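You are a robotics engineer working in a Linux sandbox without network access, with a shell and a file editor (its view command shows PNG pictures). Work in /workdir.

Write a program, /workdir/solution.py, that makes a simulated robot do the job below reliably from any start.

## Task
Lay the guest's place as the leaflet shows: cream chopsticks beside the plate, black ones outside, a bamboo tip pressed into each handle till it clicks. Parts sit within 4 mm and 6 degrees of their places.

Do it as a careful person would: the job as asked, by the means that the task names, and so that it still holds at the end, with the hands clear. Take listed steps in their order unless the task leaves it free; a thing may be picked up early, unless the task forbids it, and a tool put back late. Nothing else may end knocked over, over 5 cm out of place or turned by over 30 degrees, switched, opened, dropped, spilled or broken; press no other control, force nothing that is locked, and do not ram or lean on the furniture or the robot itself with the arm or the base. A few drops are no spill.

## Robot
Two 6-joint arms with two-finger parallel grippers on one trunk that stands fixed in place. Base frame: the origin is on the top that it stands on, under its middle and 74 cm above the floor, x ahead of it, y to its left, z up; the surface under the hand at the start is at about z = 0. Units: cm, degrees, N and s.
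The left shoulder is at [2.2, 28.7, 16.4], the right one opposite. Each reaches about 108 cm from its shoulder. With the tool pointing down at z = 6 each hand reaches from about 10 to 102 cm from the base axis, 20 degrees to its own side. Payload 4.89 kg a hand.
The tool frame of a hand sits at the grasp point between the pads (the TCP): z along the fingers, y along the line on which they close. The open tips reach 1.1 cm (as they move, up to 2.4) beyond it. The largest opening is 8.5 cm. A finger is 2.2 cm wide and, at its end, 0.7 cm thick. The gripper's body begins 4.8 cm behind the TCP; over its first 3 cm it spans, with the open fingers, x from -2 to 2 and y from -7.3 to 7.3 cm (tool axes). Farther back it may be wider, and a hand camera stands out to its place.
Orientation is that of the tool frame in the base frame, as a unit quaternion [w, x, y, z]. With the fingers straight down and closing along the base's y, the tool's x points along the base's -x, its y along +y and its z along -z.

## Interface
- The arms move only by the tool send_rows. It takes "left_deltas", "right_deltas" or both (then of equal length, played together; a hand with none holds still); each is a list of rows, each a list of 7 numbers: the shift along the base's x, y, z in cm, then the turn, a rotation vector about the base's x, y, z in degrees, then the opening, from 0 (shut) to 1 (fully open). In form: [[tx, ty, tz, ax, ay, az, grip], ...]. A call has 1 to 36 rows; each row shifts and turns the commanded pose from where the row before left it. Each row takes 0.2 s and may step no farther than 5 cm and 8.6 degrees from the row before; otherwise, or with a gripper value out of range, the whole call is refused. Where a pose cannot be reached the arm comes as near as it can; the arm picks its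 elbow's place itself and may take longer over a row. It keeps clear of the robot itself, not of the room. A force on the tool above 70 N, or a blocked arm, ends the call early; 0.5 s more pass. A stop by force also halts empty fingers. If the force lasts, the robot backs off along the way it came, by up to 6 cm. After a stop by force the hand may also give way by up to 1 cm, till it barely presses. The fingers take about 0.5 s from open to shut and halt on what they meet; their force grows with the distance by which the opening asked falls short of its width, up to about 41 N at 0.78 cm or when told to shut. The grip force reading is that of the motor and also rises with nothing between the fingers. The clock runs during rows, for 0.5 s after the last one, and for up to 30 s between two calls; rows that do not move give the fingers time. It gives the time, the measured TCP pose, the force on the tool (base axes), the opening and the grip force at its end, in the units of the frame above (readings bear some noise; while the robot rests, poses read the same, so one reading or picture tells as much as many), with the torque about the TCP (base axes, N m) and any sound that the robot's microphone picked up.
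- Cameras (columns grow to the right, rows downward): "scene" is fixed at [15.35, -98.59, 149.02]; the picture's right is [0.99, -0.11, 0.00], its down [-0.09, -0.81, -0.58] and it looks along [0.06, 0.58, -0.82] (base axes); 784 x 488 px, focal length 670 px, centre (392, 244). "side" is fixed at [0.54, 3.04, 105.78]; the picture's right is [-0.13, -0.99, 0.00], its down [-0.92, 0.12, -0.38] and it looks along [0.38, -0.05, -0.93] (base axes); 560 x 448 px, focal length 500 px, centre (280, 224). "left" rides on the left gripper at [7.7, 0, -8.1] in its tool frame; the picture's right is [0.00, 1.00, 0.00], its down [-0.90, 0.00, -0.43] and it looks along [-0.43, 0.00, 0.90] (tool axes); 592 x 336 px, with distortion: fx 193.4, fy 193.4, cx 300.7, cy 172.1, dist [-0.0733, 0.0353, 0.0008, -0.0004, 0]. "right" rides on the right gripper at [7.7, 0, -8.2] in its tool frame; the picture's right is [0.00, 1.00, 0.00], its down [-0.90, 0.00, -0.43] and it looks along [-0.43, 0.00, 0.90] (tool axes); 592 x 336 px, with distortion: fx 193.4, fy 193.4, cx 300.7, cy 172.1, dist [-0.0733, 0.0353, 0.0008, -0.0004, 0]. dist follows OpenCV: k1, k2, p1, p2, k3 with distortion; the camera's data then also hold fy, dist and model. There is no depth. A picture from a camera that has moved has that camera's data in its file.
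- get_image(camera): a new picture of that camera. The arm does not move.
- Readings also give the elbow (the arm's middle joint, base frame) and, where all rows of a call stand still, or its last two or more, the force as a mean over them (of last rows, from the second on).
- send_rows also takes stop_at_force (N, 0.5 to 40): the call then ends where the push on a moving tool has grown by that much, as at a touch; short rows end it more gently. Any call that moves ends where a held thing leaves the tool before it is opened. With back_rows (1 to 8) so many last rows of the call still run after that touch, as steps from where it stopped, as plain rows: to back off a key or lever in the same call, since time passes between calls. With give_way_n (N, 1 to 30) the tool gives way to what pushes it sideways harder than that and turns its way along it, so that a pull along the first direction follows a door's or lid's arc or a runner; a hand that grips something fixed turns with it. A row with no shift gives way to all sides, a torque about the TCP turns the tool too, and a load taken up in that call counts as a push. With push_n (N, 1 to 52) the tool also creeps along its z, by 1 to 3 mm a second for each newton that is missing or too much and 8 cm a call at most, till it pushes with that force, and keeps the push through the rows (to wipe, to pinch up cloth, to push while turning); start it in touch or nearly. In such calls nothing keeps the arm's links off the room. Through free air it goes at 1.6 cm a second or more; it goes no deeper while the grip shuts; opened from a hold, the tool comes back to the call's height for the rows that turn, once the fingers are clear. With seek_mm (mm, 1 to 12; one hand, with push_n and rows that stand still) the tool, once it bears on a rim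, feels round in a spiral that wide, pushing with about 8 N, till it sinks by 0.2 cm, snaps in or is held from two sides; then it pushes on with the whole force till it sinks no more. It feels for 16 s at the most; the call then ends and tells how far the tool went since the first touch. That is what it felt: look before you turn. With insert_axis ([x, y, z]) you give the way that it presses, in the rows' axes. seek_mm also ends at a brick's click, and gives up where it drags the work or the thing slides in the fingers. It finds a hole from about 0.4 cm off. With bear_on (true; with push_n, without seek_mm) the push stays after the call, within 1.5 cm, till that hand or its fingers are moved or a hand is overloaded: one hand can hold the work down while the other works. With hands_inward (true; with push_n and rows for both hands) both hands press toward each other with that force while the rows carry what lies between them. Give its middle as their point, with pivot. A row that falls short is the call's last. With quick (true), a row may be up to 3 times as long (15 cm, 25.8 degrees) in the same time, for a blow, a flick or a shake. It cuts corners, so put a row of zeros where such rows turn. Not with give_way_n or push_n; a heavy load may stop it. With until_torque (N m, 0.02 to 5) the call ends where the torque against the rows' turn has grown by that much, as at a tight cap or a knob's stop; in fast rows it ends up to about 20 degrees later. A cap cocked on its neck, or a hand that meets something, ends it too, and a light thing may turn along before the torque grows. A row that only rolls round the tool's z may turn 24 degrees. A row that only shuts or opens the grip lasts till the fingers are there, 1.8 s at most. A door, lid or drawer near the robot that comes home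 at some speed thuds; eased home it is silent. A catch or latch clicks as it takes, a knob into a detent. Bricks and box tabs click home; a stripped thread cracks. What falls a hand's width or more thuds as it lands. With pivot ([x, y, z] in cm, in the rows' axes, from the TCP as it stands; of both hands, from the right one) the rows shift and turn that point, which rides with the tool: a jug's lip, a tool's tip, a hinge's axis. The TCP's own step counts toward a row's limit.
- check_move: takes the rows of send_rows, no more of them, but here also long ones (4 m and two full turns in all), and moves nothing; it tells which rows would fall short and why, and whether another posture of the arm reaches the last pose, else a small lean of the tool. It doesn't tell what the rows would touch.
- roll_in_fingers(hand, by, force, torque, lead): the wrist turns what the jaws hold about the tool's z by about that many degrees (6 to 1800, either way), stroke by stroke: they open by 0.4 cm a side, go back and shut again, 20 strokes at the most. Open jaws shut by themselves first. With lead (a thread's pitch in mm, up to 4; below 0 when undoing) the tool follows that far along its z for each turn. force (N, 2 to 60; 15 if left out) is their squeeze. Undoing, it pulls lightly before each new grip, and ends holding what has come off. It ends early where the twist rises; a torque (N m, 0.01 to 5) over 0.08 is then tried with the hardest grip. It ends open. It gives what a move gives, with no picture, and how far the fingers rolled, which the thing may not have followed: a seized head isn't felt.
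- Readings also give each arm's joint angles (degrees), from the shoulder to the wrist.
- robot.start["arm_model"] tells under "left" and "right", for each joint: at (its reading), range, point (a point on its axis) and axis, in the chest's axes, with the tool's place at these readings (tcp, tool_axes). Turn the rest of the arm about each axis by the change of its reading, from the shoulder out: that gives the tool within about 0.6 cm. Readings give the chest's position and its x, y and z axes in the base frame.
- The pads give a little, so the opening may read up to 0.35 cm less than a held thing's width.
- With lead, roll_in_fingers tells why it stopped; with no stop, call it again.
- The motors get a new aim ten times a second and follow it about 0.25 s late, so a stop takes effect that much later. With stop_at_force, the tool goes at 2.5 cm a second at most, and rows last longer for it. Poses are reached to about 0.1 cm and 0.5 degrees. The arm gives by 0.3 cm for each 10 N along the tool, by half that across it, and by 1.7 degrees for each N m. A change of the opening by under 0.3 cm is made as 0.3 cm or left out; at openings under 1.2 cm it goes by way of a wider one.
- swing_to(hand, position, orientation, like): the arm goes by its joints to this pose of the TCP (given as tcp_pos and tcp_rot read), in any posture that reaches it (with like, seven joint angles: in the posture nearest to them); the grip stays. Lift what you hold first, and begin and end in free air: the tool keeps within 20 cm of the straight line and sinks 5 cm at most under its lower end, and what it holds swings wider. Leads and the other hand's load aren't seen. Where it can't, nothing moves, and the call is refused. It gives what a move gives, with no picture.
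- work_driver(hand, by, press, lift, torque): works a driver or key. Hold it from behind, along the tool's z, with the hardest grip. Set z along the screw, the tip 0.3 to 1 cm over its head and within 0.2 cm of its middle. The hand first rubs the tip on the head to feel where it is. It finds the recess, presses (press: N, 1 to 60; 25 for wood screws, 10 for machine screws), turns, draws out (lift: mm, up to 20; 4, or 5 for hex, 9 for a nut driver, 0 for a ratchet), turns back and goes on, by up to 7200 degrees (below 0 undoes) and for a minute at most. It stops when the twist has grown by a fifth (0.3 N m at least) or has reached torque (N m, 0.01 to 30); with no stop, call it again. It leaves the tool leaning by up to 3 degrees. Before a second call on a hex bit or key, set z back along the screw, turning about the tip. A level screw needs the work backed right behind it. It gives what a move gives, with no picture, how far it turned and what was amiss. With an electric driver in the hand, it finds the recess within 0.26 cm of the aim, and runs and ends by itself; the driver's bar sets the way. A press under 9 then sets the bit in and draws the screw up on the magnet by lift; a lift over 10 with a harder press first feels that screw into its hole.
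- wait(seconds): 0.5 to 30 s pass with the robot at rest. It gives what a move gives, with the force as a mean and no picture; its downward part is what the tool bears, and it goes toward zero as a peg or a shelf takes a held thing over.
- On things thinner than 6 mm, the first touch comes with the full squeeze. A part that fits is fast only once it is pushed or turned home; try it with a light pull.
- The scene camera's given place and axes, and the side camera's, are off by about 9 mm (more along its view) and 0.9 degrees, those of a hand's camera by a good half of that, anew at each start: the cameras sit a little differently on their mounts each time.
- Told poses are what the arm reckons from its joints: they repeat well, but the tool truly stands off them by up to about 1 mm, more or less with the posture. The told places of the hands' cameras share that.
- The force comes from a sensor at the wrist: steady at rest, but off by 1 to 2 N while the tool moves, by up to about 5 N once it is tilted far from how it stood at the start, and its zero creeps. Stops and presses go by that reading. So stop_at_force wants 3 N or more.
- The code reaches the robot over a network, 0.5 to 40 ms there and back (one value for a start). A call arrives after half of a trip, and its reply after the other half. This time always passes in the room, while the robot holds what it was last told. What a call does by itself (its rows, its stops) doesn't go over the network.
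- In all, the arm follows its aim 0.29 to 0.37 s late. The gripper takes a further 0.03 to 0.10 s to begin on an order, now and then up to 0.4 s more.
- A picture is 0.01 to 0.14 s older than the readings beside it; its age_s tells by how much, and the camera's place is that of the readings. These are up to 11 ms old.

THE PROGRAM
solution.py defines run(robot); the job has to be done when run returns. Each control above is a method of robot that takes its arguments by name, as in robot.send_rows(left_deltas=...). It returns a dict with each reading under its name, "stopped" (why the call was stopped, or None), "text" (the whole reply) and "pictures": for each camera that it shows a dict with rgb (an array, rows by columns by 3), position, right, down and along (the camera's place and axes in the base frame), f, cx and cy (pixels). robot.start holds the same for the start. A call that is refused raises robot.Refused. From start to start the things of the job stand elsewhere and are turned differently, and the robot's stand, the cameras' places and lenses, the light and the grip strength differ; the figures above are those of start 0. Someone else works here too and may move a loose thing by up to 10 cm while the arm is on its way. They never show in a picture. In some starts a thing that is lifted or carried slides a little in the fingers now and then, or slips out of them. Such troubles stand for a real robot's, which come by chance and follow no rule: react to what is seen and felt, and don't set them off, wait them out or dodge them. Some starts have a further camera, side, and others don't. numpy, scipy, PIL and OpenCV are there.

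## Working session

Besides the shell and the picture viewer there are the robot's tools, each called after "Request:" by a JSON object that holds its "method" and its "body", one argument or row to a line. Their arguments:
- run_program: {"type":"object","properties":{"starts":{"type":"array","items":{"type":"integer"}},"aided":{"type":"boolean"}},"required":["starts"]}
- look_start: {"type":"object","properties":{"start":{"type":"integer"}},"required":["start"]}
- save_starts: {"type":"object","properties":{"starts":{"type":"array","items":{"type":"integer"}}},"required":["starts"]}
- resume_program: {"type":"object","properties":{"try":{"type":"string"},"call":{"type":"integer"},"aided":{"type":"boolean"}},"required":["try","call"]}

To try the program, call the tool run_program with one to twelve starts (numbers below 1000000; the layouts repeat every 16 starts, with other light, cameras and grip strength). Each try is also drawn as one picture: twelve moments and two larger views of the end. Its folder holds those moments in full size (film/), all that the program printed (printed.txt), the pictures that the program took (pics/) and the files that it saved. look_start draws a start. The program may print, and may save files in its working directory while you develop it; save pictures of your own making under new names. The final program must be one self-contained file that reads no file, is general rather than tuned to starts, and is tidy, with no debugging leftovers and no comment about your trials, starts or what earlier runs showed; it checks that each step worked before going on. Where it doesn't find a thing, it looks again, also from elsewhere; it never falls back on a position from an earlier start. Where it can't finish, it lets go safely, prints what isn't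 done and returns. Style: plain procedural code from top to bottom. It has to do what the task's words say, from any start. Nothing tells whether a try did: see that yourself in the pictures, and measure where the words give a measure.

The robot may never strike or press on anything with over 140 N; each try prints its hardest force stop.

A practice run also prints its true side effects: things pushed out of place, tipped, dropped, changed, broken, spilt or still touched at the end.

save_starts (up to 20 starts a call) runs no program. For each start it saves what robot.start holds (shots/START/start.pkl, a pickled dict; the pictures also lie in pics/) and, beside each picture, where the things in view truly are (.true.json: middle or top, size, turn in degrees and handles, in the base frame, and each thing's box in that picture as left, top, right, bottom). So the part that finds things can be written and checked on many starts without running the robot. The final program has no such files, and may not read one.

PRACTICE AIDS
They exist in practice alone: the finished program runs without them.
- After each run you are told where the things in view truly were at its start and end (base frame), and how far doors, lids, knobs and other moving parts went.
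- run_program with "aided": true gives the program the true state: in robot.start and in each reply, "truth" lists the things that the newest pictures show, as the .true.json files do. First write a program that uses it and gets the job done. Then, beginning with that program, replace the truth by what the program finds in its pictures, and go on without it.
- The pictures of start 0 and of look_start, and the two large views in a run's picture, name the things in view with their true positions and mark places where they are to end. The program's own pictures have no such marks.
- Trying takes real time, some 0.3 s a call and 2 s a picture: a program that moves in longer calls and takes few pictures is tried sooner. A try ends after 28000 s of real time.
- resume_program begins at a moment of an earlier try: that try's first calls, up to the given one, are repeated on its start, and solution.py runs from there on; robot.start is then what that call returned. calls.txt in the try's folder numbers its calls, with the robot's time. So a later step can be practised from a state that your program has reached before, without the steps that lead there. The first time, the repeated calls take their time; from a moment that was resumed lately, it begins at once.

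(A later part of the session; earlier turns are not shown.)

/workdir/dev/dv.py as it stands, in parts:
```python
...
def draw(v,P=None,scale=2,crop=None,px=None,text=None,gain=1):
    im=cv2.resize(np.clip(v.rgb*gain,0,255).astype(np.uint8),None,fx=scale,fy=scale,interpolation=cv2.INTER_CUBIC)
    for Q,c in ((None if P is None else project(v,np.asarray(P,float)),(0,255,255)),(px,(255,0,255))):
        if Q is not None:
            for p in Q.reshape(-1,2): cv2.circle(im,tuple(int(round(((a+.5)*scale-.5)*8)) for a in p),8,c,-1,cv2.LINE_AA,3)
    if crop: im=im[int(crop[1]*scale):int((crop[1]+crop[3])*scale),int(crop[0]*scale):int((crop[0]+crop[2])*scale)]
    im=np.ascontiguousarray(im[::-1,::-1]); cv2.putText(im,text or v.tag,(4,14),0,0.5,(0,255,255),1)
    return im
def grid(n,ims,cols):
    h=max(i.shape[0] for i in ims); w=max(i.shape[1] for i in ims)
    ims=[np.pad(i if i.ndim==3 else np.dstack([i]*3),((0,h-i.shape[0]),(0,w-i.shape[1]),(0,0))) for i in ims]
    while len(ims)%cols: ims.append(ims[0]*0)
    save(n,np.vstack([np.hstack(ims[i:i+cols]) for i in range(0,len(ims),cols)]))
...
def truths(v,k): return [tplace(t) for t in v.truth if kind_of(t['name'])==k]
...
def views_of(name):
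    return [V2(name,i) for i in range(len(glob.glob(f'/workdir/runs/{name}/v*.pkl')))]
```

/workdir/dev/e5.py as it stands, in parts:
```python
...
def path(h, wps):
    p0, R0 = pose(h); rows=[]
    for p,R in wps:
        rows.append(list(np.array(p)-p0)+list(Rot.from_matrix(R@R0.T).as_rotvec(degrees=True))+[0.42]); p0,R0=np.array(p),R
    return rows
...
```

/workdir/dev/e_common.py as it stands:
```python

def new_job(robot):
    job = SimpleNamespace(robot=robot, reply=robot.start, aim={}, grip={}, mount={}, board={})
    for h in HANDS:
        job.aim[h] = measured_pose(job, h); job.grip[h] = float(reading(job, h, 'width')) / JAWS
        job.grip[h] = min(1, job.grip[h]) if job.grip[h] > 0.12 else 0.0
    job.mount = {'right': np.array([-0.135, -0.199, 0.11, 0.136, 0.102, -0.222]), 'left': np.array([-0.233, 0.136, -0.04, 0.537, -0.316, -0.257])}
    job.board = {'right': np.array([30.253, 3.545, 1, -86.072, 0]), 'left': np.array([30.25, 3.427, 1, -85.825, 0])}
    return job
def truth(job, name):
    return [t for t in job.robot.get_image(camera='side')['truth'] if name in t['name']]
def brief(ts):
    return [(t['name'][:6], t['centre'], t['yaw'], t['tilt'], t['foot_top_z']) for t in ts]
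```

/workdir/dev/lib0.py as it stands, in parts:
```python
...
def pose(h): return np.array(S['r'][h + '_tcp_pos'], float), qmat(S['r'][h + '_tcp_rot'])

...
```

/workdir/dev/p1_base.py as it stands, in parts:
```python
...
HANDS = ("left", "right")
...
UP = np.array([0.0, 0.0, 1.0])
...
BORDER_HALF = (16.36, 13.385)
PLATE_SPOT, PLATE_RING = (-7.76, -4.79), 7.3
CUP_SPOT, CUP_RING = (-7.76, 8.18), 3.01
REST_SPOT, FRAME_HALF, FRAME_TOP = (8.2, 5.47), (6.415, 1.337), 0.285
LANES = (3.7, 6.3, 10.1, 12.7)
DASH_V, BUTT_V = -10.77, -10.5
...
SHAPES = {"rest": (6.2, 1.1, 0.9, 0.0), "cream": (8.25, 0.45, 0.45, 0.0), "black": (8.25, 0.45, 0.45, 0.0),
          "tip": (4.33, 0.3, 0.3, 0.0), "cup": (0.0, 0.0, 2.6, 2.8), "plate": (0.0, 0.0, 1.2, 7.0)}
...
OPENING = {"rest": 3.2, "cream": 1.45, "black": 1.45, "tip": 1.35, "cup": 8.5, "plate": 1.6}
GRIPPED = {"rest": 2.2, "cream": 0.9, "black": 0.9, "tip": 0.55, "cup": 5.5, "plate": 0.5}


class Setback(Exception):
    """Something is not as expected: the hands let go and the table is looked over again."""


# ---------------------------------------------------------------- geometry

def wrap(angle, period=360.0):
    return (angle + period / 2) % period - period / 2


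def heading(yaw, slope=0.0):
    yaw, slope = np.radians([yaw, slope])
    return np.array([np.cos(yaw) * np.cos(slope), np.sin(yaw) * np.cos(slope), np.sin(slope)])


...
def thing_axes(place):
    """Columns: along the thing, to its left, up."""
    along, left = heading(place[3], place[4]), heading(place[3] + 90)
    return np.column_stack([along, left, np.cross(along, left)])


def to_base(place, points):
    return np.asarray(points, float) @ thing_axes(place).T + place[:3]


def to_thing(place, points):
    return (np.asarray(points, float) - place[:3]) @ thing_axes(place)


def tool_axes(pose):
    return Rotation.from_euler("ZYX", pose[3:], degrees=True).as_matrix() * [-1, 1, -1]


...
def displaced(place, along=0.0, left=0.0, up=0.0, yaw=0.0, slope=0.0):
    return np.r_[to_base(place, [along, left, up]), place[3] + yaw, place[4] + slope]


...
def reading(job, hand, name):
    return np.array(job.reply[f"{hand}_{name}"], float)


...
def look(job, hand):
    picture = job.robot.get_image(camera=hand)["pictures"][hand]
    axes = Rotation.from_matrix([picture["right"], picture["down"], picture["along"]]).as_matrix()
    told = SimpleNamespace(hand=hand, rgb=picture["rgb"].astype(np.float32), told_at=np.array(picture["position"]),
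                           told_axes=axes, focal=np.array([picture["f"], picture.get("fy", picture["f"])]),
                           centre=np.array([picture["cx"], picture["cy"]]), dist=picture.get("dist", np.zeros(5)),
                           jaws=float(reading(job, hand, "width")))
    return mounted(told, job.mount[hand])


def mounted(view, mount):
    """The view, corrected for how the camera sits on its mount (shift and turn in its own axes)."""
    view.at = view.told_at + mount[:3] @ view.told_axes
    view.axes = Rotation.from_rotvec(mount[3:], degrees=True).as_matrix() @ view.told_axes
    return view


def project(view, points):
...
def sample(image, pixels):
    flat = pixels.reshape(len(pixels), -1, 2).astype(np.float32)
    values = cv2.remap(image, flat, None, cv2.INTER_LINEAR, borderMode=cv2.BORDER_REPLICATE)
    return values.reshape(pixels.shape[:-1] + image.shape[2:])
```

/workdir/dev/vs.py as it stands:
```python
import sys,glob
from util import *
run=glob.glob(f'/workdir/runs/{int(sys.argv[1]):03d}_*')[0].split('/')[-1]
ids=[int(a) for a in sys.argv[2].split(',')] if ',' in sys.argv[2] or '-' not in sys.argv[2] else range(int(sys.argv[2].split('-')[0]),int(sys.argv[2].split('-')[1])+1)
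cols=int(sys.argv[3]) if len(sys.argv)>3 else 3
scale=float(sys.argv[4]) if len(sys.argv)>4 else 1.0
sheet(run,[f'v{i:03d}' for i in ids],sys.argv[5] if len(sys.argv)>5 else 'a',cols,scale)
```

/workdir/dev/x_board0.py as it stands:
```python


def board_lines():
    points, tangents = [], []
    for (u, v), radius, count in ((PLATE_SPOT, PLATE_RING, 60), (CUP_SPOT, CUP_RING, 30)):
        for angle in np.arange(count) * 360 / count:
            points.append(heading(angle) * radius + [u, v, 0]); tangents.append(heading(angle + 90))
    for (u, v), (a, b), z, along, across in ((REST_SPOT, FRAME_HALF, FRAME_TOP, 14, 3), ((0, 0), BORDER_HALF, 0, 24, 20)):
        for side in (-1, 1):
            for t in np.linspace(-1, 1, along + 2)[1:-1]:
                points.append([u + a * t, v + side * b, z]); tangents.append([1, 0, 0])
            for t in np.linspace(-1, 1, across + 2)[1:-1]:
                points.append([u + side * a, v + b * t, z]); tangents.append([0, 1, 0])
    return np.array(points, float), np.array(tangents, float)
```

View /workdir/view/a.png

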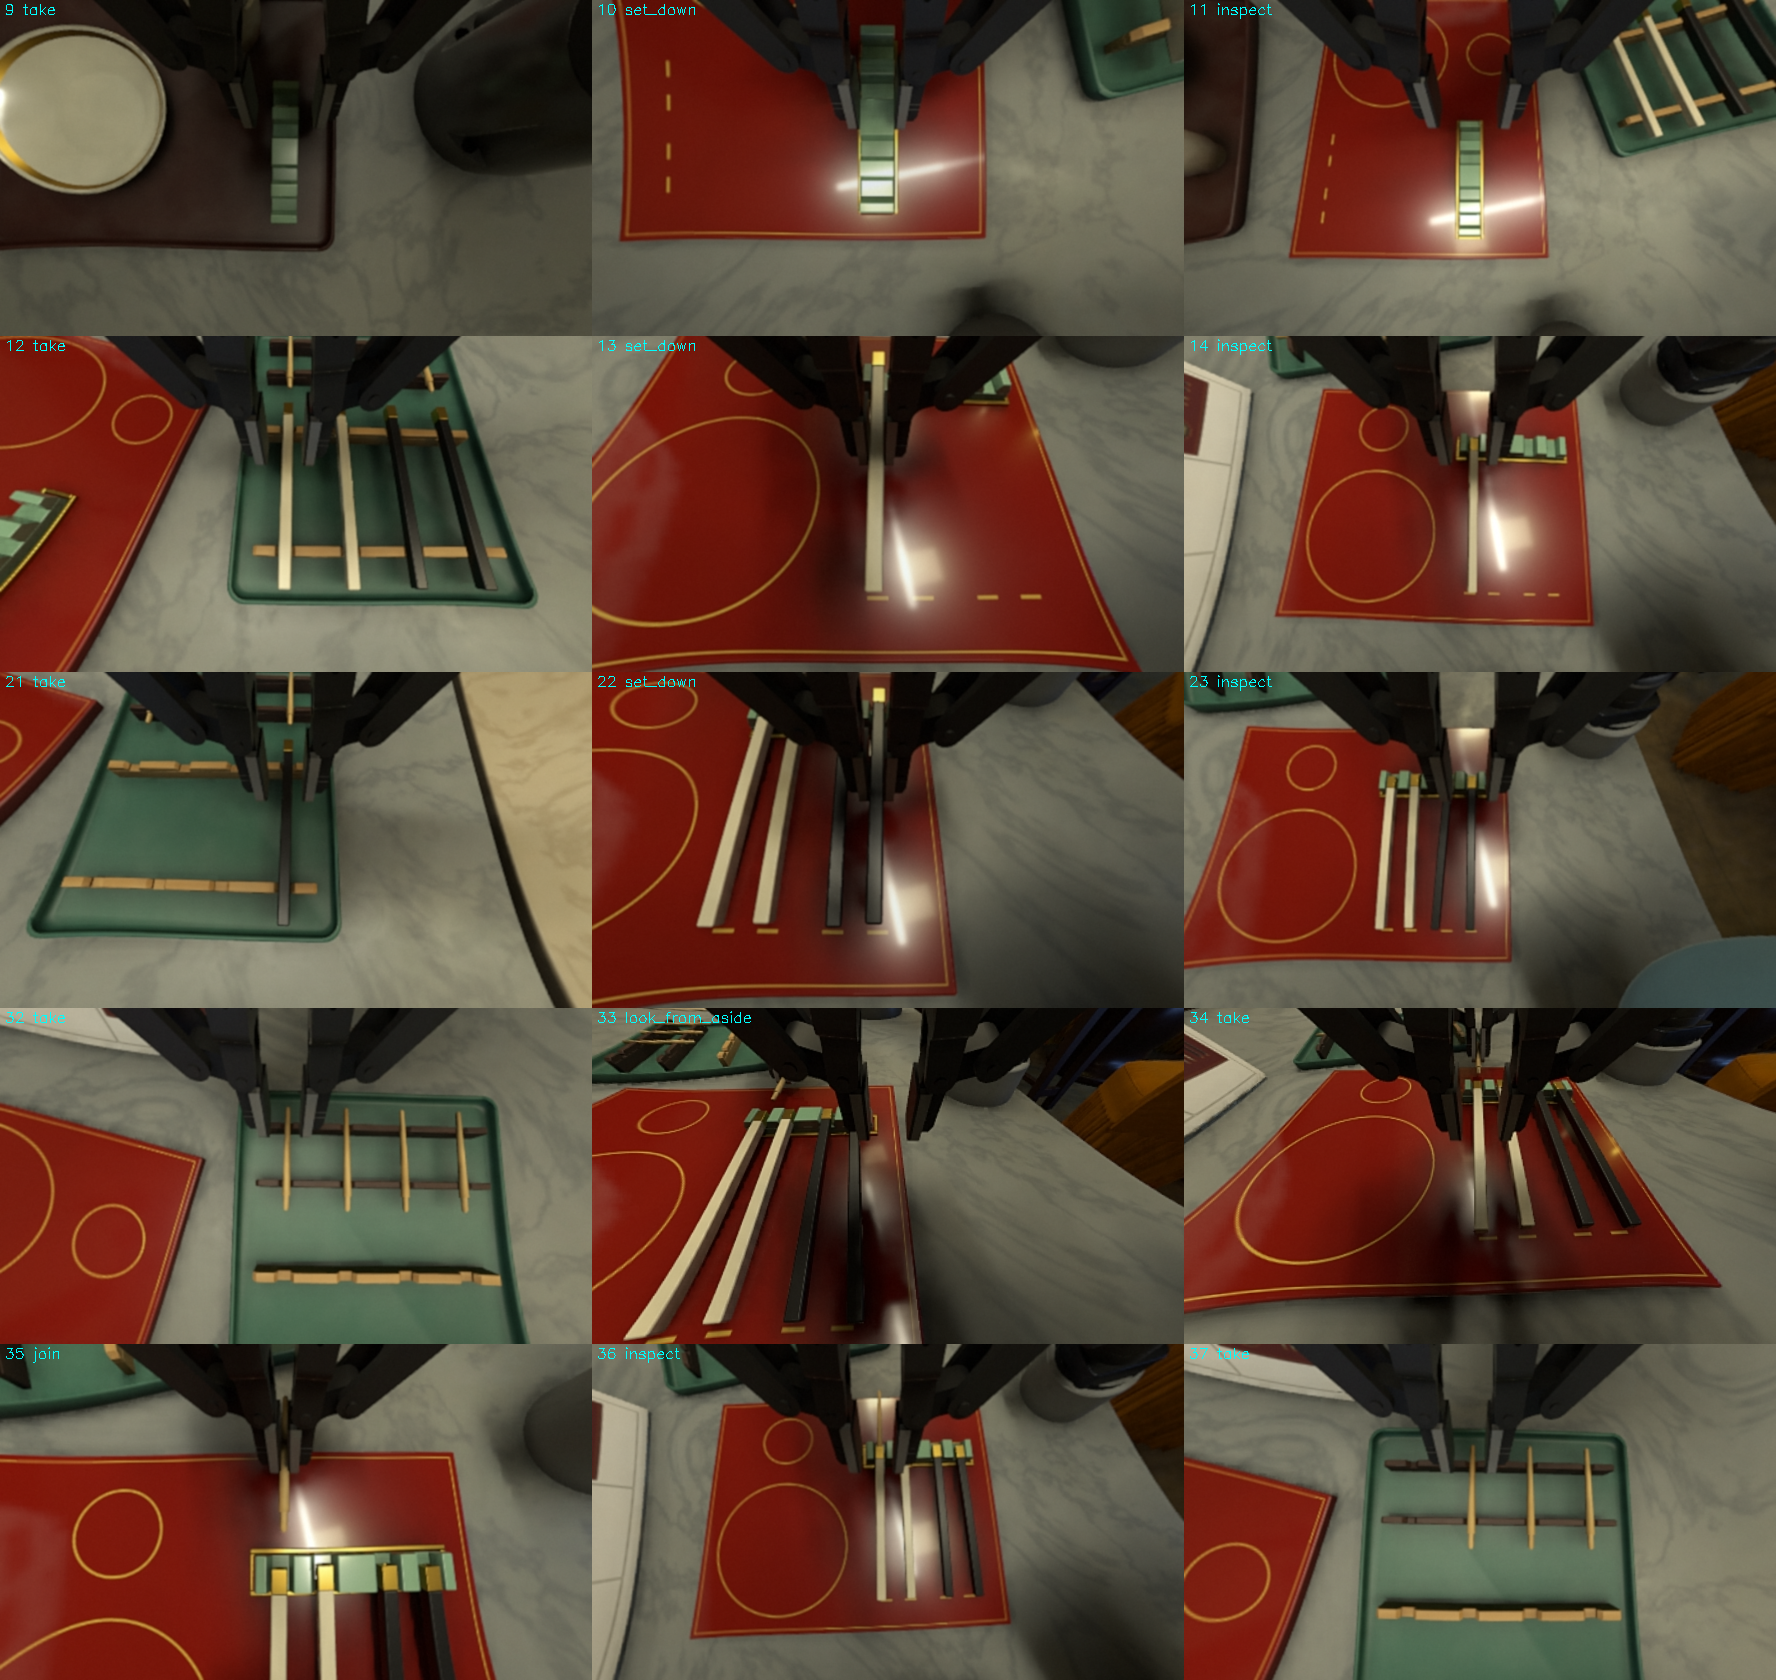

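```bash
cd /workdir/dev; mkdir -p old; mv e[0-9]*.py e_common.py t[1-6].py x_board0.py ba.py lib0.py util.py vs.py old/ 2>/dev/null; cp p*_*.py old/
cat > p2_board.py <<'E'


def in_sight(view, points):
    """Which points fall in the part of the picture that the gripper leaves free."""
    column, row = np.moveaxis(project(view, points), -1, 0)
    local = (points - view.at) @ view.axes.T
    inside = (local[..., 2] > 4) & (np.abs(column - 296) < 288) & (np.abs(row - 154) < 146)
    aside = np.abs(column - view.centre[0])
    gap = 7.6 * view.jaws
    return inside & ~((row > 192) & (aside > gap) & (aside < gap + 45 + 1.9 * np.maximum(row - 225, 0)))


def crossings(view, points, tangents):
    """The pixels of points on lines, and the lines' normals in the picture (to their right, seen from above)."""
    pixels = project(view, points)
    along = project(view, points + 0.05 * tangents) - pixels
    return pixels, along[:, ::-1] * [-1, 1] / (np.linalg.norm(along, axis=1, keepdims=True) + 1e-9)


def profiles(image, pixels, normals):
    """Samples the image across lines, at the PROFILE steps."""
    across = pixels[:, None] + PROFILE[:, None] * normals[:, None]
    return np.mean([sample(image, across + k * normals[:, None, ::-1] * [-1, 1]) for k in (-1.5, -0.5, 0.5, 1.5)], 0)


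def peaks(response, reach):
    """Where each profile's response peaks within the reach, and how high; zero if it only rises to an end."""
    near = np.abs(PROFILE) <= reach + 0.25
    response = response[:, near]
    best = response[:, 1:-1].argmax(1) + 1
    before, top, after = (response[np.arange(len(best)), best + k] for k in (-1, 0, 1))
    between = np.clip(0.5 * (before - after) / np.minimum(before - 2 * top + after, -1e-9), -1, 1)
    return PROFILE[near][best] + between / 4, np.where((top >= before) & (top >= after), top, 0.0)


def softened(errors, scale):
    """The errors, with the large ones scaled down so that outliers do not pull a fit."""
    return np.sign(errors) * scale * np.sqrt(np.log1p((errors / scale) ** 2))


# ---------------------------------------------------------------- the board

def gold_lines(covered):
    """Points on the board's gold lines, with the lines' directions, but for those that parts cover."""
    lines = [([u, DASH_V, 0], [1, 0, 0]) for u in LANES if "cream" not in covered]
    for kind, (u, v), radius in (("plate", PLATE_SPOT, PLATE_RING), ("cup", CUP_SPOT, CUP_RING)):
        if kind not in covered:
            lines += [(heading(angle) * radius + [u, v, 0], heading(angle + 90)) for angle in np.arange(0, 360, 45 / radius)]
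    boxes = [((0, 0), BORDER_HALF, 0.0)] + ([] if "rest" in covered else [(REST_SPOT, FRAME_HALF, FRAME_TOP)])
    for (u, v), (a, b), z in boxes:
        for side in (-1, 1):
            lines += [([u + t, v + side * b, z], [1, 0, 0]) for t in np.arange(0.7 - a, a - 0.6, 0.6)]
            lines += [([u + side * a, v + t, z], [0, 1, 0]) for t in np.arange(0.7 - b, b - 0.6, 0.6)]
    return np.array(lines, float).transpose(1, 0, 2)


def trace_lines(view, board, lines, reach):
    """The line points that show in the view, with the pixels where they do and their normals."""
    points = to_base(board, lines[0])
    pixels, normals = crossings(view, points, lines[1] @ thing_axes(board).T)
    gold = profiles(view.rgb[..., 1] - view.rgb[..., 2], pixels, normals)
    offsets, strength = peaks(-ndimage.gaussian_filter1d(gold, 6.0, axis=1, order=2) * 36, reach)
    seen = in_sight(view, points)
    seen &= strength > max(1.5, 0.3 * np.percentile(strength[seen], 75) if seen.any() else 0)
    return lines[0][seen], (pixels + offsets[:, None] * normals)[seen], normals[seen]


def fit_board(views, board, mount, covered=(), calibrate=False, reaches=(6, 3, 1.5)):
    """Fits the board's place, and if asked the camera's mount, to the gold lines. Also gives how many points agree.

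    The mount may not turn about the hand's axis: that looks just like a turn of the board.
    """
    lines, state = gold_lines(covered), np.r_[board, mount]
    free = np.eye(11)[[0, 1, 3]]
    if calibrate:
        free = np.vstack([free, np.eye(11)[5:9], np.r_[np.zeros(9), 0.90, 0.43]])

    def misfit(change):
        trial = state + change @ free
        errors = [np.sum((project(mounted(view, trial[5:]), to_base(trial[:5], points)) - pixels) * normals, 1)
                  for view, (points, pixels, normals) in zip(views, traces)]
        return np.r_[softened(np.concatenate(errors), reach / 5), 0.3 * change]

    for reach in reaches:
        traces = [trace_lines(mounted(view, state[5:]), state[:5], lines, reach) for view in views]
        fit = least_squares(misfit, np.zeros(len(free)))
        state = state + fit.x @ free
    for view in views:
        mounted(view, state[5:])
    return state[:5], state[5:], int(np.sum(np.abs(fit.fun[:-len(free)]) < 0.35))
E
cat > p3_things.py <<'E'


# ---------------------------------------------------------------- the things

def likeness(view, kind):
    """For each pixel, from 0 to 1, how much its colour is that of the kind of thing."""
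    if kind not in view.likeness:
        red, green, blue = np.moveaxis(np.log((cv2.GaussianBlur(view.rgb, (0, 0), 0.6) + 8) / (view.grey + 8)), -1, 0)
        redness, blueness, spread, faint, full = COLOURS[kind]
        tint = np.hypot(red - green - redness, blue - green - blueness) / spread
        view.likeness[kind] = (np.clip((green - faint) / (full - faint), 0, 1) / (1 + tint ** 4)).astype(np.float32)
    return view.likeness[kind]


def outline(kind, eye):
    """A thing's edges as seen from the eye, in its own frame.

    Gives points, the edges' directions (anticlockwise round the thing) and weights: 1 where the thing's
    colour ends at a side, 3 where it does at an end, 0 on other edges.
    """
    length, width, height, radius = SHAPES[kind]
    edges = []
    for angle in range(0, 360, 8) if radius else ():
        bare = kind == "plate" or heading(angle) @ eye < radius + 0.15 * eye[2]
        edges += [(*(heading(angle) * r + height * UP), *heading(angle + 90), bare and r == RIMS[kind][0]) for r in RIMS[kind]]
    for side in () if radius else (-1, 1):
        forth, over = (-side, 0, 0), (0, side, 0)
        side_z, end_z = (-height if side * eye[k] > SHAPES[kind][k] else height for k in (1, 0))
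        if kind == "rest":
            edges += [(end * x, side * 1.07, min(z, side_z), *forth, 1) for end in (-1, 1)
                      for x, z in ((0.3, 0.9), (0.8, 0.9), (1.9, 0.1), (3.0, 0.9), (3.4, 0.9), (4.5, 0.1), (5.6, 0.9))]
            edges += [(side * x, y, 0.9, *over, 0) for x in (1.11, 2.69, 3.71, 5.29) for y in (-0.6, 0.0, 0.6)]
            edges += [(side * 5.94, y, end_z, *over, 3) for y in (-0.6, 0.0, 0.6)]
        elif kind == "tip":
            flank = side * np.array([eye[2], -eye[1]]) / np.hypot(eye[1], eye[2])
            edges += [(x, *flank * np.interp(x, (-3.2, -3.1, 4.3), (0.215, 0.29, 0.16)), *forth, 1) for x in np.arange(-3.85, 4.0, 0.42)]
            edges += [(side * length, y, 0, *over, 3) for y in (-0.02, 0.0, 0.02)]
        else:
            edges += [(x, side * width, side_z, *forth, x < FERRULE) for x in np.arange(-7.8, 8.0, 0.65)]
            edges += [(side * length, y, end_z, *over, 3 * (side < 0)) for y in (-0.18, -0.06, 0.06, 0.18)]
            edges += [(FERRULE, side * y, height, 0, 1, 0, 3) for y in (0.06, 0.18)]
    edges = np.array(edges, float)
    return edges[:, :3], edges[:, 3:6], edges[:, 6]


def edges_in(view, kind, place):
    """The thing's edges in the view: their pixels, outward normals and weights, how far the pixels move
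    for each unit of displacement, and the pixels to a centimetre there."""
    points, tangents, weights = outline(kind, to_thing(place, view.at))
    seen = in_sight(view, to_base(place, points))
    points, tangents = points[seen], tangents[seen]
    pixels, normals = crossings(view, to_base(place, points), tangents @ thing_axes(place).T)
    rates = np.array([project(view, to_base(displaced(place, *step), points)) - pixels for step in 0.01 * np.eye(5)]) * 100
    return SimpleNamespace(pixels=pixels, normals=normals, weights=weights[seen], rates=rates,
                           scale=view.focal[0] / np.linalg.norm(to_base(place, points) - view.at, axis=1))


def standing_out(view, kind, place, trials):
    """For each trial displacement, from 0 to 1, how clearly the thing's colour ends at its outline."""
    edges = edges_in(view, kind, place)
    used = edges.weights > 0
    if used.sum() < 8:
        return np.zeros(len(trials))
    pixels = edges.pixels[used] + np.tensordot(trials, edges.rates[:, used], 1)
    outward = (edges.normals * edges.scale[:, None])[used]
    inner, outer = (sample(likeness(view, kind), pixels + step * outward) for step in (-0.2, 0.3))
    return (inner - outer) @ edges.weights[used] / edges.weights.sum()


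def match(views, kind, place, slack):
    """The place, within the slack (along, left, up, yaw, slope), at which the thing stands out best in the views."""
    dice = np.random.default_rng(0)
    for count, share in ((4000 * np.count_nonzero(slack), 1.0), (3000, 0.3), (1500, 0.1)):
        trials = dice.uniform(-1, 1, (count, 5)) * slack * share
        trials[0] = 0
        place = displaced(place, *trials[np.argmax(sum(standing_out(view, kind, place, trials) for view in views))])
    return place


def refine(views, kind, place, slack):
    """Fits the place to the edges in the pictures, to a fraction of a pixel."""
    free = np.flatnonzero(slack)
    for reach in (2.0, 1.25):
        rates, offsets = [np.zeros((0, len(free)))], [np.zeros(0)]
        for view in views:
            edges = edges_in(view, kind, place)
            if len(edges.pixels):
                slopes = ndimage.gaussian_filter1d(profiles(view.rgb, edges.pixels, edges.normals), 3.0, axis=1, order=1)
                found, strength = peaks(4 * np.linalg.norm(slopes, axis=2), reach)
                trust = np.sqrt(np.clip((strength - 1.5) / 6, 0, 1))
                rates.append((np.sum(edges.rates[free] * edges.normals, 2) * trust).T)
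                offsets.append(found * trust)
        rates, offsets = np.vstack(rates), np.concatenate(offsets)
        fit = least_squares(lambda step: np.r_[softened(rates @ step - offsets, 0.4), 0.3 * step / slack[free]], np.zeros(len(free)))
        place = displaced(place, *fit.x @ np.eye(5)[free])
    return place


def fit_thing(views, kind, place, slack):
    """The thing's place, within about the slack of the given one, and how clearly it shows in the best view."""
    slack = np.array(slack, float) * ([1, 1, 1, 0, 0] if SHAPES[kind][3] else 1)
    place = refine(views, kind, match(views, kind, place, slack), slack)
    return place, max(standing_out(view, kind, place, np.zeros((1, 5)))[0] for view in views)
E
python3 - <<'E'
import re
s=open('/workdir/dev/p1_base.py').read()
s=s.replace('''GRIPPED = {"rest": 2.2, "cream": 0.9, "black": 0.9, "tip": 0.55, "cup": 5.5, "plate": 0.5}
''','''GRIPPED = {"rest": 2.2, "cream": 0.9, "black": 0.9, "tip": 0.55, "cup": 5.5, "plate": 0.5}
RIMS = {"cup": (2.8, 2.46), "plate": (6.87,)}
FERRULE = 6.85

# Colours, as logarithms against the table's grey: red and blue over green, their spread, and the
# brightness at which a likeness begins and at which it is full.
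COLOURS = {"rest": (-0.19, -0.09, 0.15, -1.4, -0.6), "cream": (0.05, -0.08, 0.17, -0.5, 0.5),
           "black": (0.0, 0.0, 0.25, -0.1, -1.0), "tip": (0.14, -0.33, 0.2, -0.9, -0.1),
           "cup": (0.03, -0.09, 0.17, -0.9, 0.3), "plate": (0.03, -0.09, 0.17, -0.9, 0.3),
           "brass": (0.25, -0.8, 0.45, -1.8, -1.2), "board": (1.4, -0.1, 0.8, -3.0, -2.5)}
PROFILE = np.arange(-18, 18.01, 0.25)
''')
s=s.replace('''jaws=float(reading(job, hand, "width")))''','''jaws=float(reading(job, hand, "width")), grey=job.grey[hand], likeness={})''')
open('/workdir/dev/p1_base.py','w').write(s)
E
cat > ds.py <<'E'
"""data sets with recomputed mounts"""
from dv import *
def table_grey(views, board):
    ring=np.array([(u,v,-1) for u in np.arange(-20,20.1,0.5) for v in np.arange(-17,17.1,0.5) if abs(u)>18 or abs(v)>15],float)
    P=to_base(board,ring)
    return np.median(np.vstack([sample(v.rgb,project(v,P[in_sight(v,P)])) for v in views]),0)
def load(name):
    vs=views_of(name); b=truths(vs[0],'board')[0]
    f=f'/tmp/mounts_{name}.pkl'
    if not os.path.exists(f):
        out={}
        for h in HANDS:
            cal=[v for v in vs[:10] if v.hand==h and abs(v.aim[2]-15)<0.5][:3]
            bb,m,n=fit_board(cal,b,np.zeros(6),calibrate=True,reaches=(10,6,3,1.5))
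            out[h]=(m,table_grey(cal,bb)); print(name,h,len(cal),bb-b,m,n,out[h][1])
        pickle.dump(out,open(f,'wb'))
    out=pickle.load(open(f,'rb'))
    for i,v in enumerate(vs):
        v.mount,v.grey=out[v.hand]; v.likeness={}; mounted(v,v.mount); v.i=i
    return vs
NAMES=('016_start0','017_start1','017_start7','017_start12','017_start14')
if __name__=='__main__':
    for n in NAMES: load(n)
E
python3 ds.py
```

```text
Traceback (most recent call last):
  File "/workdir/dev/ds.py", line 23, in <module>
    for n in NAMES: load(n)
                    ~~~~^^^
  File "/workdir/dev/ds.py", line 14, in load
    bb,m,n=fit_board(cal,b,np.zeros(6),calibrate=True,reaches=(10,6,3,1.5))
           ~~~~~~~~~^^^^^^^^^^^^^^^^^^^^^^^^^^^^^^^^^^^^^^^^^^^^^^^^^^^^^^^
  File "sol", line 337, in fit_board
  File "sol", line 333, in misfit
ValueError: need at least one array to concatenate
```

```bash
cd /workdir/dev; sed -i 's/abs(v.aim\[2\]-15)<0.5/v.aim[2]<21 and v.by[0] in ("see","survey")/' ds.py; python3 ds.py
cat > t8.py <<'E'
from ds import *
rng=np.random.default_rng(1)
rows={}
for n in NAMES:
    for v in load(n):
        if v.by[0] not in ('take','set_down','inspect','join','press_home','look_from_aside'): continue
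        for k in SHAPES:
            for t in truths(v,k):
                d=np.hypot(*(t[:2]-v.pose[:2]))
                if SHAPES[k][3]: 
                    if np.hypot(*(t[:2]-v.at[:2]))>22: continue
                else:
                    l=to_thing(t,v.pose[:3])
                    if abs(l[1])>1.0 or abs(l[0])>13 or abs(wrap(v.pose[3]-t[3],180))>10: continue
                best=None
                for flip in ((0,) if k in ('rest','cup','plate') else (0,1)):
                    t2=t.copy()
                    if flip: t2[3]+=180; t2[4]*=-1
                    s=displaced(t2,*rng.uniform(-1,1,5)*[0.8,0.8,0,3,0]); s[2]=t2[2]
                    t0=time.time(); f,sc=fit_thing([v],k,s,(1,1,0,4,0)); dt=time.time()-t0
                    e=np.r_[to_thing(t2,f[:3])[:2],wrap(f[3]-t2[3])*(k not in RIMS)]
                    if flip==0: best=[*e,sc,0,dt]
                    else: best[4]=sc
                held=any(l and l[1]==k and np.linalg.norm(l[2][:3]-t[:3])<2 for l in v.load.values())
                rows.setdefault((k,v.by[0],held),[]).append((v.tag,best))
for key,r in sorted(rows.items()):
    a=np.array([x[1] for x in r])
    print(key,len(r),'mean',a[:,:3].mean(0),'sd',a[:,:3].std(0),'score',np.percentile(a[:,3],[0,10,50]),'flip',np.percentile(a[:,3]-a[:,4],[0,50]),'t %.2f'%a[:,5].mean())
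    for tag,b in r:
        if abs(b[0])>0.3 or abs(b[1])>0.2 or abs(b[2])>1.5: print('      ',tag,np.array(b[:5]))
E
python3 t8.py
```

```text
016_start0 left 2 [ 0.08 -0.    0.    0.3   0.  ] [-0.17  0.23 -0.04  0.45 -0.24 -0.11] 535 [116.12 111.82  96.91]
016_start0 right 3 [0.06 0.11 0.   0.17 0.  ] [-0.1  -0.16  0.13  0.02  0.15  0.07] 509 [111.97 103.01  86.  ]
017_start1 left 3 [-0.02  0.03  0.    0.04  0.  ] [-0.32  0.26  0.02 -0.02 -0.05 -0.02] 707 [107.25 101.98  86.79]
017_start1 right 3 [ 0.07 -0.13  0.    0.37  0.  ] [-0.36  0.36  0.66  0.24  0.33  0.16] 671 [116.78 110.58  93.27]
017_start7 left 3 [ 0.   -0.04  0.   -0.24  0.  ] [ 0.39 -0.24  0.97  0.08  0.25  0.12] 671 [111.19 108.41  88.69]
017_start7 right 3 [ 0.21 -0.03  0.   -0.77  0.  ] [-0.25 -0.59  0.2   0.18  0.56  0.27] 680 [116.   114.07  96.32]
017_start12 left 3 [ 0.    0.13  0.   -0.86  0.  ] [-0.29  0.13 -0.29 -0.06  0.05  0.02] 660 [117.94 112.36  95.47]
017_start12 right 3 [-0.22  0.03  0.   -0.07  0.  ] [-0.27 -0.26 -0.13  0.03  0.27  0.13] 647 [109.86 106.57  90.5 ]
017_start14 left 3 [-0.01 -0.    0.   -0.41  0.  ] [ 0.07 -0.09  0.14 -0.23  0.12  0.06] 634 [105.52  99.16  84.24]
017_start14 right 3 [ 0.09 -0.16  0.   -0.34  0.  ] [ 0.08 -0.06 -0.1   0.07 -0.22 -0.1 ] 627 [120.45 113.59  98.74]
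('black', 'inspect', False) 15 mean [-0.1   0.09 -0.41] sd [0.13 0.1  0.86] score [0.17 0.23 0.33] flip [-0.06  0.02] t 0.03
       016s0/19 [-0.36  0.08  0.    0.27  0.11]
       016s0/28 [-0.24  0.2  -0.27  0.31  0.18]
       017s7/23 [-0.07  0.11 -1.54  0.33  0.31]
       017s7/31 [ 0.04  0.08 -1.77  0.3   0.35]
('black', 'set_down', True) 14 mean [ 0.38  0.09 -0.36] sd [0.51 0.09 0.68] score [0.32 0.33 0.48] flip [-0.08  0.01] t 0.03
       016s0/18 [0.65 0.19 0.21 0.33 0.36]
       016s0/21 [ 1.08  0.16 -0.83  0.35  0.43]
       016s0/24 [1.33 0.24 0.26 0.32 0.34]
       016s0/27 [0.58 0.14 0.42 0.33 0.37]
       016s0/30 [ 1.33  0.19 -0.83  0.35  0.39]
       017s1/33 [-0.36 -0.03  0.84  0.53  0.54]
('black', 'take', False) 22 mean [-0.22  0.02 -0.16] sd [0.19 0.11 0.46] score [0.24 0.34 0.51] flip [-0.14  0.09] t 0.03
       016s0/17 [-0.4   0.06  0.53  0.55  0.39]
       016s0/29 [-0.31  0.13  0.29  0.5   0.31]
       017s1/53 [-0.52 -0.02 -0.29  0.52  0.37]
       017s1/59 [-0.51 -0.06  0.36  0.48  0.53]
       017s1/72 [-0.34 -0.07 -0.24  0.58  0.43]
       017s1/81 [-0.34 -0.05 -0.13  0.64  0.49]
       017s1/90 [-0.68 -0.04 -0.23  0.68  0.52]
       017s7/18 [-0.3  -0.01 -0.96  0.55  0.39]
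       017s7/29 [-0.04  0.22 -0.59  0.34  0.24]
       017s7/91 [-0.19  0.21 -0.67  0.29  0.33]
('cream', 'inspect', False) 21 mean [-0.1   0.08 -0.14] sd [0.16 0.12 0.42] score [0.45 0.5  0.63] flip [-0.02  0.01] t 0.03
       016s0/38 [-0.42  0.09 -1.24  0.56  0.44]
       017s1/71 [-0.32 -0.05 -0.05  0.7   0.72]
       017s1/98 [-0.33 -0.08  0.31  0.71  0.73]
       017s7/36 [-0.01  0.22 -0.13  0.54  0.54]
       017s7/84 [ 0.06  0.23 -0.79  0.5   0.42]
       017s7/87 [ 0.19  0.26 -0.47  0.45  0.45]
('cream', 'set_down', True) 16 mean [0.07 0.23 0.1 ] sd [0.22 0.49 0.48] score [0.32 0.34 0.5 ] flip [-0.01  0.06] t 0.02
       016s0/12 [0.31 0.09 0.15 0.58 0.58]
       016s0/15 [-0.21  0.21 -0.13  0.36  0.36]
       016s0/37 [ 0.35  0.13 -0.25  0.58  0.38]
       016s0/40 [ 0.34  0.13 -0.22  0.61  0.41]
       017s1/49 [-0.32  0.03 -0.91  0.61  0.47]
       017s1/97 [ 0.07  2.04 -0.65  0.42  0.38]
       017s7/13 [0.24 0.31 0.73 0.6  0.59]
       017s7/16 [0.26 0.3  0.16 0.66 0.44]
       017s7/83 [0.29 0.32 0.45 0.69 0.61]
       017s7/86 [ 0.24  0.28 -0.22  0.68  0.65]
('cream', 'take', False) 30 mean [-0.04  0.04 -0.17] sd [0.22 0.12 0.4 ] score [0.47 0.51 0.58] flip [-0.11  0.09] t 0.03
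       016s0/33 [0.36 0.04 0.42 0.58 0.68]
       016s0/43 [ 0.43 -0.02  0.06  0.52  0.63]
       017s1/37 [-0.4  -0.05 -0.19  0.49  0.56]
       017s1/45 [-0.32 -0.03  0.13  0.58  0.43]
       017s7/52 [-0.02  0.23 -0.63  0.54  0.36]
       017s7/58 [-0.06  0.24 -0.67  0.53  0.36]
       017s7/64 [ 0.    0.2  -0.64  0.5   0.36]
       017s7/76 [-0.08  0.22 -0.9   0.53  0.54]
       017s7/85 [-0.12  0.26  0.05  0.47  0.34]
       017s7/96 [0.65 0.02 0.36 0.7  0.71]
('cup', 'inspect', False) 12 mean [-0.17 -0.    0.  ] sd [0.49 0.41 0.  ] score [0. 0. 0.] flip [0. 0.] t 0.01
       017s7/14 [-0.68  0.03 -0.    0.    0.  ]
       017s7/17 [-0.64 -0.24  0.    0.    0.  ]
       017s7/23 [-0.61 -0.42  0.    0.    0.  ]
       017s7/31 [-0.02  0.74  0.    0.    0.  ]
       017s7/36 [-0.63  0.75 -0.    0.    0.  ]
       017s7/46 [-0.72 -0.14  0.    0.    0.  ]
       017s7/84 [ 0.78 -0.05 -0.    0.    0.  ]
       017s7/87 [-0.3   0.08  0.    0.    0.  ]
       017s7/90 [ 0.51 -0.73 -0.    0.    0.  ]
       017s7/93 [-0.2  -0.34  0.    0.    0.  ]
('cup', 'join', False) 1 mean [ 0.76 -0.21  0.  ] sd [0. 0. 0.] score [0. 0. 0.] flip [0. 0.] t 0.01
       017s1/38 [ 0.76 -0.21 -0.    0.    0.  ]
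('cup', 'look_from_aside', False) 4 mean [0.02 0.11 0.  ] sd [0.52 0.36 0.  ] score [0. 0. 0.] flip [0. 0.] t 0.01
       017s7/38 [ 0.65  0.66 -0.    0.    0.  ]
       017s7/43 [-0.78  0.16 -0.    0.    0.  ]
       017s7/95 [ 0.19 -0.33  0.    0.    0.  ]
('cup', 'set_down', False) 16 mean [ 0.13 -0.13  0.  ] sd [0.4  0.43 0.  ] score [0. 0. 0.] flip [0. 0.] t 0.01
       017s7/16 [-0.37 -0.19 -0.    0.    0.  ]
       017s7/19 [-0.23 -0.46  0.    0.    0.  ]
       017s7/22 [ 0.46  0.25 -0.    0.    0.  ]
       017s7/30 [ 0.1  -0.75  0.    0.    0.  ]
       017s7/83 [ 0.72 -0.73  0.    0.    0.  ]
       017s7/86 [-0.6 -0.4  0.   0.   0. ]
       017s7/89 [ 0.23 -0.36  0.    0.    0.  ]
       017s7/92 [ 0.01  0.64 -0.    0.    0.  ]
       017s14/10 [-0.23  0.55  0.    0.    0.  ]
       017s14/17 [-0.02 -0.28 -0.    0.    0.  ]
       017s14/24 [ 0.67 -0.77  0.    0.    0.  ]
       017s14/44 [ 0.47 -0.14 -0.    0.    0.  ]
       017s14/51 [0.7  0.07 0.   0.   0.  ]
       017s14/58 [ 0.38  0.32 -0.    0.    0.  ]
('cup', 'take', False) 26 mean [-0.11  0.08  0.  ] sd [0.47 0.43 0.  ] score [0. 0. 0.] flip [0. 0.] t 0.02
       016s0/8 [-0.12  0.52  0.    0.    0.  ]
       017s1/9 [-0.58  0.09 -0.    0.    0.  ]
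       017s1/20 [ 0.63 -0.13 -0.    0.    0.  ]
       017s7/9 [-0.14  0.39  0.    0.    0.  ]
       017s7/29 [-0.67 -0.21  0.    0.    0.  ]
       017s7/34 [-0.56  0.48 -0.    0.    0.  ]
       017s7/39 [-0.72  0.15 -0.    0.    0.  ]
       017s7/44 [ 0.56 -0.35 -0.    0.    0.  ]
       017s7/52 [-0.55  0.62  0.    0.    0.  ]
       017s7/64 [ 0.77 -0.56 -0.    0.    0.  ]
       017s7/70 [-0.32 -0.37  0.    0.    0.  ]
       017s7/76 [-0.54 -0.16  0.    0.    0.  ]
       017s7/82 [-0.52 -0.02 -0.    0.    0.  ]
       017s7/85 [ 0.31 -0.52  0.    0.    0.  ]
       017s7/88 [-0.54  0.53 -0.    0.    0.  ]
       017s7/91 [-0.28  0.42  0.    0.    0.  ]
       017s14/9 [0.47 0.68 0.   0.   0.  ]
       017s14/16 [ 0.37 -0.44  0.    0.    0.  ]
       017s14/23 [ 0.61 -0.44  0.    0.    0.  ]
       017s14/30 [-0.45  0.26 -0.    0.    0.  ]
       017s14/43 [-0.72 -0.61  0.    0.    0.  ]
       017s14/50 [ 0.26  0.77 -0.    0.    0.  ]
       017s14/57 [ 0.13  0.8  -0.    0.    0.  ]
('plate', 'take', False) 14 mean [ 0.12 -0.3   0.  ] sd [0.14 0.06 0.  ] score [0.   0.2  0.76] flip [0.   0.76] t 0.02
       016s0/8 [-0.24 -0.31  0.    0.77  0.  ]
       017s1/9 [ 0.02 -0.33  0.    0.7   0.  ]
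       017s1/20 [ 0.08 -0.36 -0.    0.67  0.  ]
       017s7/9 [ 0.06 -0.21  0.    0.77  0.  ]
       017s7/34 [ 0.42 -0.4  -0.    0.    0.  ]
       017s7/96 [-0.   -0.32  0.    0.    0.  ]
       017s14/9 [ 0.17 -0.36 -0.    0.84  0.  ]
       017s14/16 [ 0.17 -0.34 -0.    0.78  0.  ]
       017s14/23 [ 0.12 -0.33 -0.    0.77  0.  ]
       017s14/30 [ 0.15 -0.31  0.    0.78  0.  ]
       017s14/37 [ 0.13 -0.32 -0.    0.76  0.  ]
       017s14/43 [ 0.18 -0.22  0.    0.75  0.  ]
       017s14/50 [ 0.2  -0.22  0.    0.75  0.  ]
       017s14/57 [ 0.19 -0.21 -0.    0.77  0.  ]
('rest', 'inspect', False) 3 mean [ 0.03 -0.08  0.41] sd [0.1  0.1  0.04] score [0.59 0.59 0.62] flip [0.59 0.62] t 0.03
       017s1/22 [ 0.01 -0.22  0.47  0.62  0.  ]
('rest', 'set_down', True) 15 mean [ 0.22 -0.01 -0.04] sd [0.2  0.09 0.31] score [0.58 0.59 0.64] flip [0.58 0.64] t 0.02
       017s1/14 [ 0.71 -0.09  0.34  0.59  0.  ]
       017s1/21 [ 0.61 -0.13 -0.04  0.61  0.  ]
       017s14/44 [ 0.31  0.08 -0.34  0.76  0.  ]
('rest', 'take', False) 11 mean [ 0.18  0.09 -0.08] sd [0.1  0.06 0.29] score [0.56 0.56 0.58] flip [0.56 0.58] t 0.03
       017s7/9 [ 0.04  0.24 -0.39  0.61  0.  ]
('tip', 'inspect', False) 13 mean [ 0.15  0.08 -0.55] sd [0.44 0.06 1.5 ] score [0.32 0.33 0.44] flip [-0.07  0.02] t 0.03
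       017s1/39 [ 1.58  0.01 -3.94  0.35  0.32]
       017s1/47 [-0.36  0.11 -2.44  0.32  0.27]
       017s1/80 [-0.06  0.01 -1.91  0.57  0.57]
       017s1/98 [-0.14 -0.02 -1.82  0.66  0.61]
('tip', 'join', True) 9 mean [-0.02  0.15  0.11] sd [0.03 0.06 1.16] score [0.55 0.65 0.7 ] flip [-0.12  0.07] t 0.02
       017s1/46 [-0.05  0.09 -1.53  0.67  0.66]
       017s7/35 [0.04 0.21 0.37 0.76 0.64]
       017s7/40 [-0.01  0.22 -0.52  0.76  0.69]
       017s7/45 [-0.04  0.21  1.45  0.69  0.67]
('tip', 'press_home', True) 2 mean [-0.01  0.02  1.49] sd [0.12 0.08 0.44] score [0.5  0.5  0.51] flip [-0.04 -0.02] t 0.03
       016s0/44 [-0.13 -0.06  1.93  0.5   0.53]
('tip', 'set_down', False) 8 mean [ 0.05 -0.06 -0.06] sd [0.4  0.46 1.71] score [0. 0. 0.] flip [0. 0.] t 0.01
       016s0/37 [ 0.71  0.24 -2.61  0.    0.  ]
       016s0/40 [-0.12 -0.6   1.15  0.    0.  ]
       017s1/79 [-0.31  0.21  1.86  0.    0.  ]
       017s1/79 [-0.34  0.73 -0.81  0.    0.  ]
       017s1/97 [ 0.37  0.03 -1.57  0.    0.  ]
       017s7/83 [ 0.14 -0.54 -1.7   0.    0.  ]
       017s7/86 [-0.49 -0.63  1.01  0.    0.  ]
       017s7/89 [0.4  0.12 2.22 0.   0.  ]
('tip', 'take', False) 21 mean [ 0.28  0.06 -0.78] sd [0.52 0.09 2.59] score [0.52 0.53 0.63] flip [-0.23  0.03] t 0.03
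       016s0/36 [1.87 0.18 0.08 0.97 0.97]
       016s0/39 [1.34 0.14 0.08 0.67 0.66]
       017s1/78 [ 1.26 -0.07 -1.51  0.72  0.95]
       017s1/105 [ 0.01  0.12 -2.06  0.63  0.57]
       017s1/113 [-0.29  0.15 -8.45  0.56  0.63]
       017s7/58 [ 0.08  0.15 -4.6   0.6   0.57]
       017s7/64 [ 0.09 -0.01  1.59  0.53  0.54]
       017s7/70 [ 0.41 -0.02  1.62  0.57  0.58]
       017s7/76 [ 0.17  0.13 -4.63  0.59  0.55]
       017s7/88 [ 0.14 -0.02  3.99  0.58  0.57]
       017s7/94 [ 0.03  0.18 -2.21  0.52  0.48]
```

```bash
cd /workdir/dev; cat >> ds.py <<'E'
_D={}
def G(tag):
    r,i=tag.split('/'); n=r.replace('s','_start')
    if n not in _D: _D[n]=load(n)
    return _D[n][int(i)]
def show(v,k,f,size=130,scale=3,like=False,text=None,gain=1.3):
    e=edges_in(v,k,f); c=project(v,f[:3]) if not len(e.pixels) else (e.pixels.min(0)+e.pixels.max(0))/2
    w,h=(size,size) if np.isscalar(size) else size
    crop=(int(np.clip(c[0]-w/2,0,592-w)),int(np.clip(c[1]-h/2,0,336-h)),w,h)
    if like:
        u=SimpleNamespace(**vars(v)); u.rgb=np.dstack([likeness(v,k)*255]*3); return draw(u,None,scale,crop,text=text)
    return draw(v,None,scale,crop,px=e.pixels if len(e.pixels) else None,text=text,gain=gain)
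def near(v,k,p=None):
    p=v.pose if p is None else p
    return min(truths(v,k),key=lambda t:abs(to_thing(t,p[:3])[1])+0.2*abs(to_thing(t,p[:3])[0]))
E
python3 - <<'E'
from ds import *
ims=[]
for tag,k in (('016s0/24','black'),('017s1/90','black'),('017s1/97','cream'),('017s1/21','rest'),('017s1/113','tip'),('017s7/58','tip'),('017s7/76','tip'),('017s7/88','tip')):
    v=G(tag); t=near(v,k); f,s=fit_thing([v],k,t,(1,1,0,4,0))
    print(tag,k,t,f,s,v.jaws, v.by)
    ims+= [show(v,k,f,(70,260),3),show(v,k,f,(70,260),3,like=True)]
grid('a',ims,8)
for n in NAMES:
    out={}
    for v in load(n):
        l=v.load[v.hand]
        if l and v.by[0] in('set_down','join','press_home'):
            t=min(truths(v,l[1]),key=lambda t:np.linalg.norm(t[:3]-l[2][:3]))
            f,s=fit_thing([v],l[1],t,(.5,.5,0,2,0))
            A=tool_axes(v.pose); d=A.T@(f[:3]-v.pose[:3]); a=A.T@thing_axes(f)[:,0]
            out.setdefault((v.hand,l[1]),[]).append((d[1],np.degrees(a[1]/np.hypot(a[0],a[2]))*np.sign(a[0])))
    for k,a in out.items(): print(n,k,len(a),np.median(a,0),np.std(a,0))
E
```

```text
016s0/24 black [29.  -9.3  2.9  3.   4. ] [29.49 -9.12  2.93  2.46  4.  ] 0.2997383930135605 0.89 ['set_down', 'lay']
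017s1/90 black [39.3 -6.4  2.  76.   4. ] [39.24 -6.77  1.97 75.89  4.  ] 0.6131991846220833 2.2 ['take', 'lay']
017s1/97 cream [36.  -4.1  3.1 77.   4. ] [36.07 -4.09  3.1  77.28  4.  ] 0.3741752232844923 0.87 ['set_down', 'lay']
017s1/21 rest [ 39.5   3.    2.9 -12.    0. ] [ 39.55   2.87   2.9  -12.96   0.  ] 0.5930976035266087 2.2 ['set_down', 'lay']
017s1/113 tip [35.9  7.2  2.7 85.   4. ] [35.78  7.14  2.69 76.47  4.  ] 0.6100644807198218 2.0 ['take', 'join']
017s7/58 tip [ 23.4   2.1   2.7 260.    4. ] [ 23.53   1.97   2.71 255.38   4.  ] 0.5967729558815827 2.23 ['take', 'lay']
017s7/76 tip [ 23.4   2.1   2.7 260.    4. ] [ 23.5    1.9    2.71 255.36   4.  ] 0.586003153710752 2.23 ['take', 'lay']
017s7/88 tip [ 19.5   2.7   2.7 258.    4. ] [ 19.46   2.58   2.71 261.98   4.  ] 0.5820712882119257 2.21 ['take', 'lay']
016_start0 ('right', 'rest') 1 [ 0.12 -1.49] [0. 0.]
016_start0 ('right', 'cream') 4 [0.11 0.2 ] [0.02 0.26]
016_start0 ('right', 'black') 5 [ 0.22 -0.01] [0.02 0.34]
016_start0 ('right', 'tip') 2 [0.1  0.11] [0.04 0.73]
017_start1 ('right', 'rest') 6 [-0.06  0.37] [0.02 0.38]
017_start1 ('right', 'cream') 8 [-0.01 -0.31] [0.01 0.46]
017_start1 ('right', 'black') 4 [-0.02 -0.2 ] [0.04 0.42]
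017_start1 ('left', 'tip') 6 [ 0.11 -0.29] [0.04 0.85]
017_start7 ('right', 'rest') 1 [-0.06 -0.61] [0. 0.]
017_start7 ('right', 'cream') 4 [ 0.2  -0.21] [0.01 0.13]
017_start7 ('right', 'black') 5 [0.04 1.25] [0.01 0.51]
017_start7 ('right', 'tip') 3 [ 0.18 -0.63] [0.01 0.41]
017_start14 ('right', 'rest') 7 [ 0.08 -0.62] [0.01 0.28]
```

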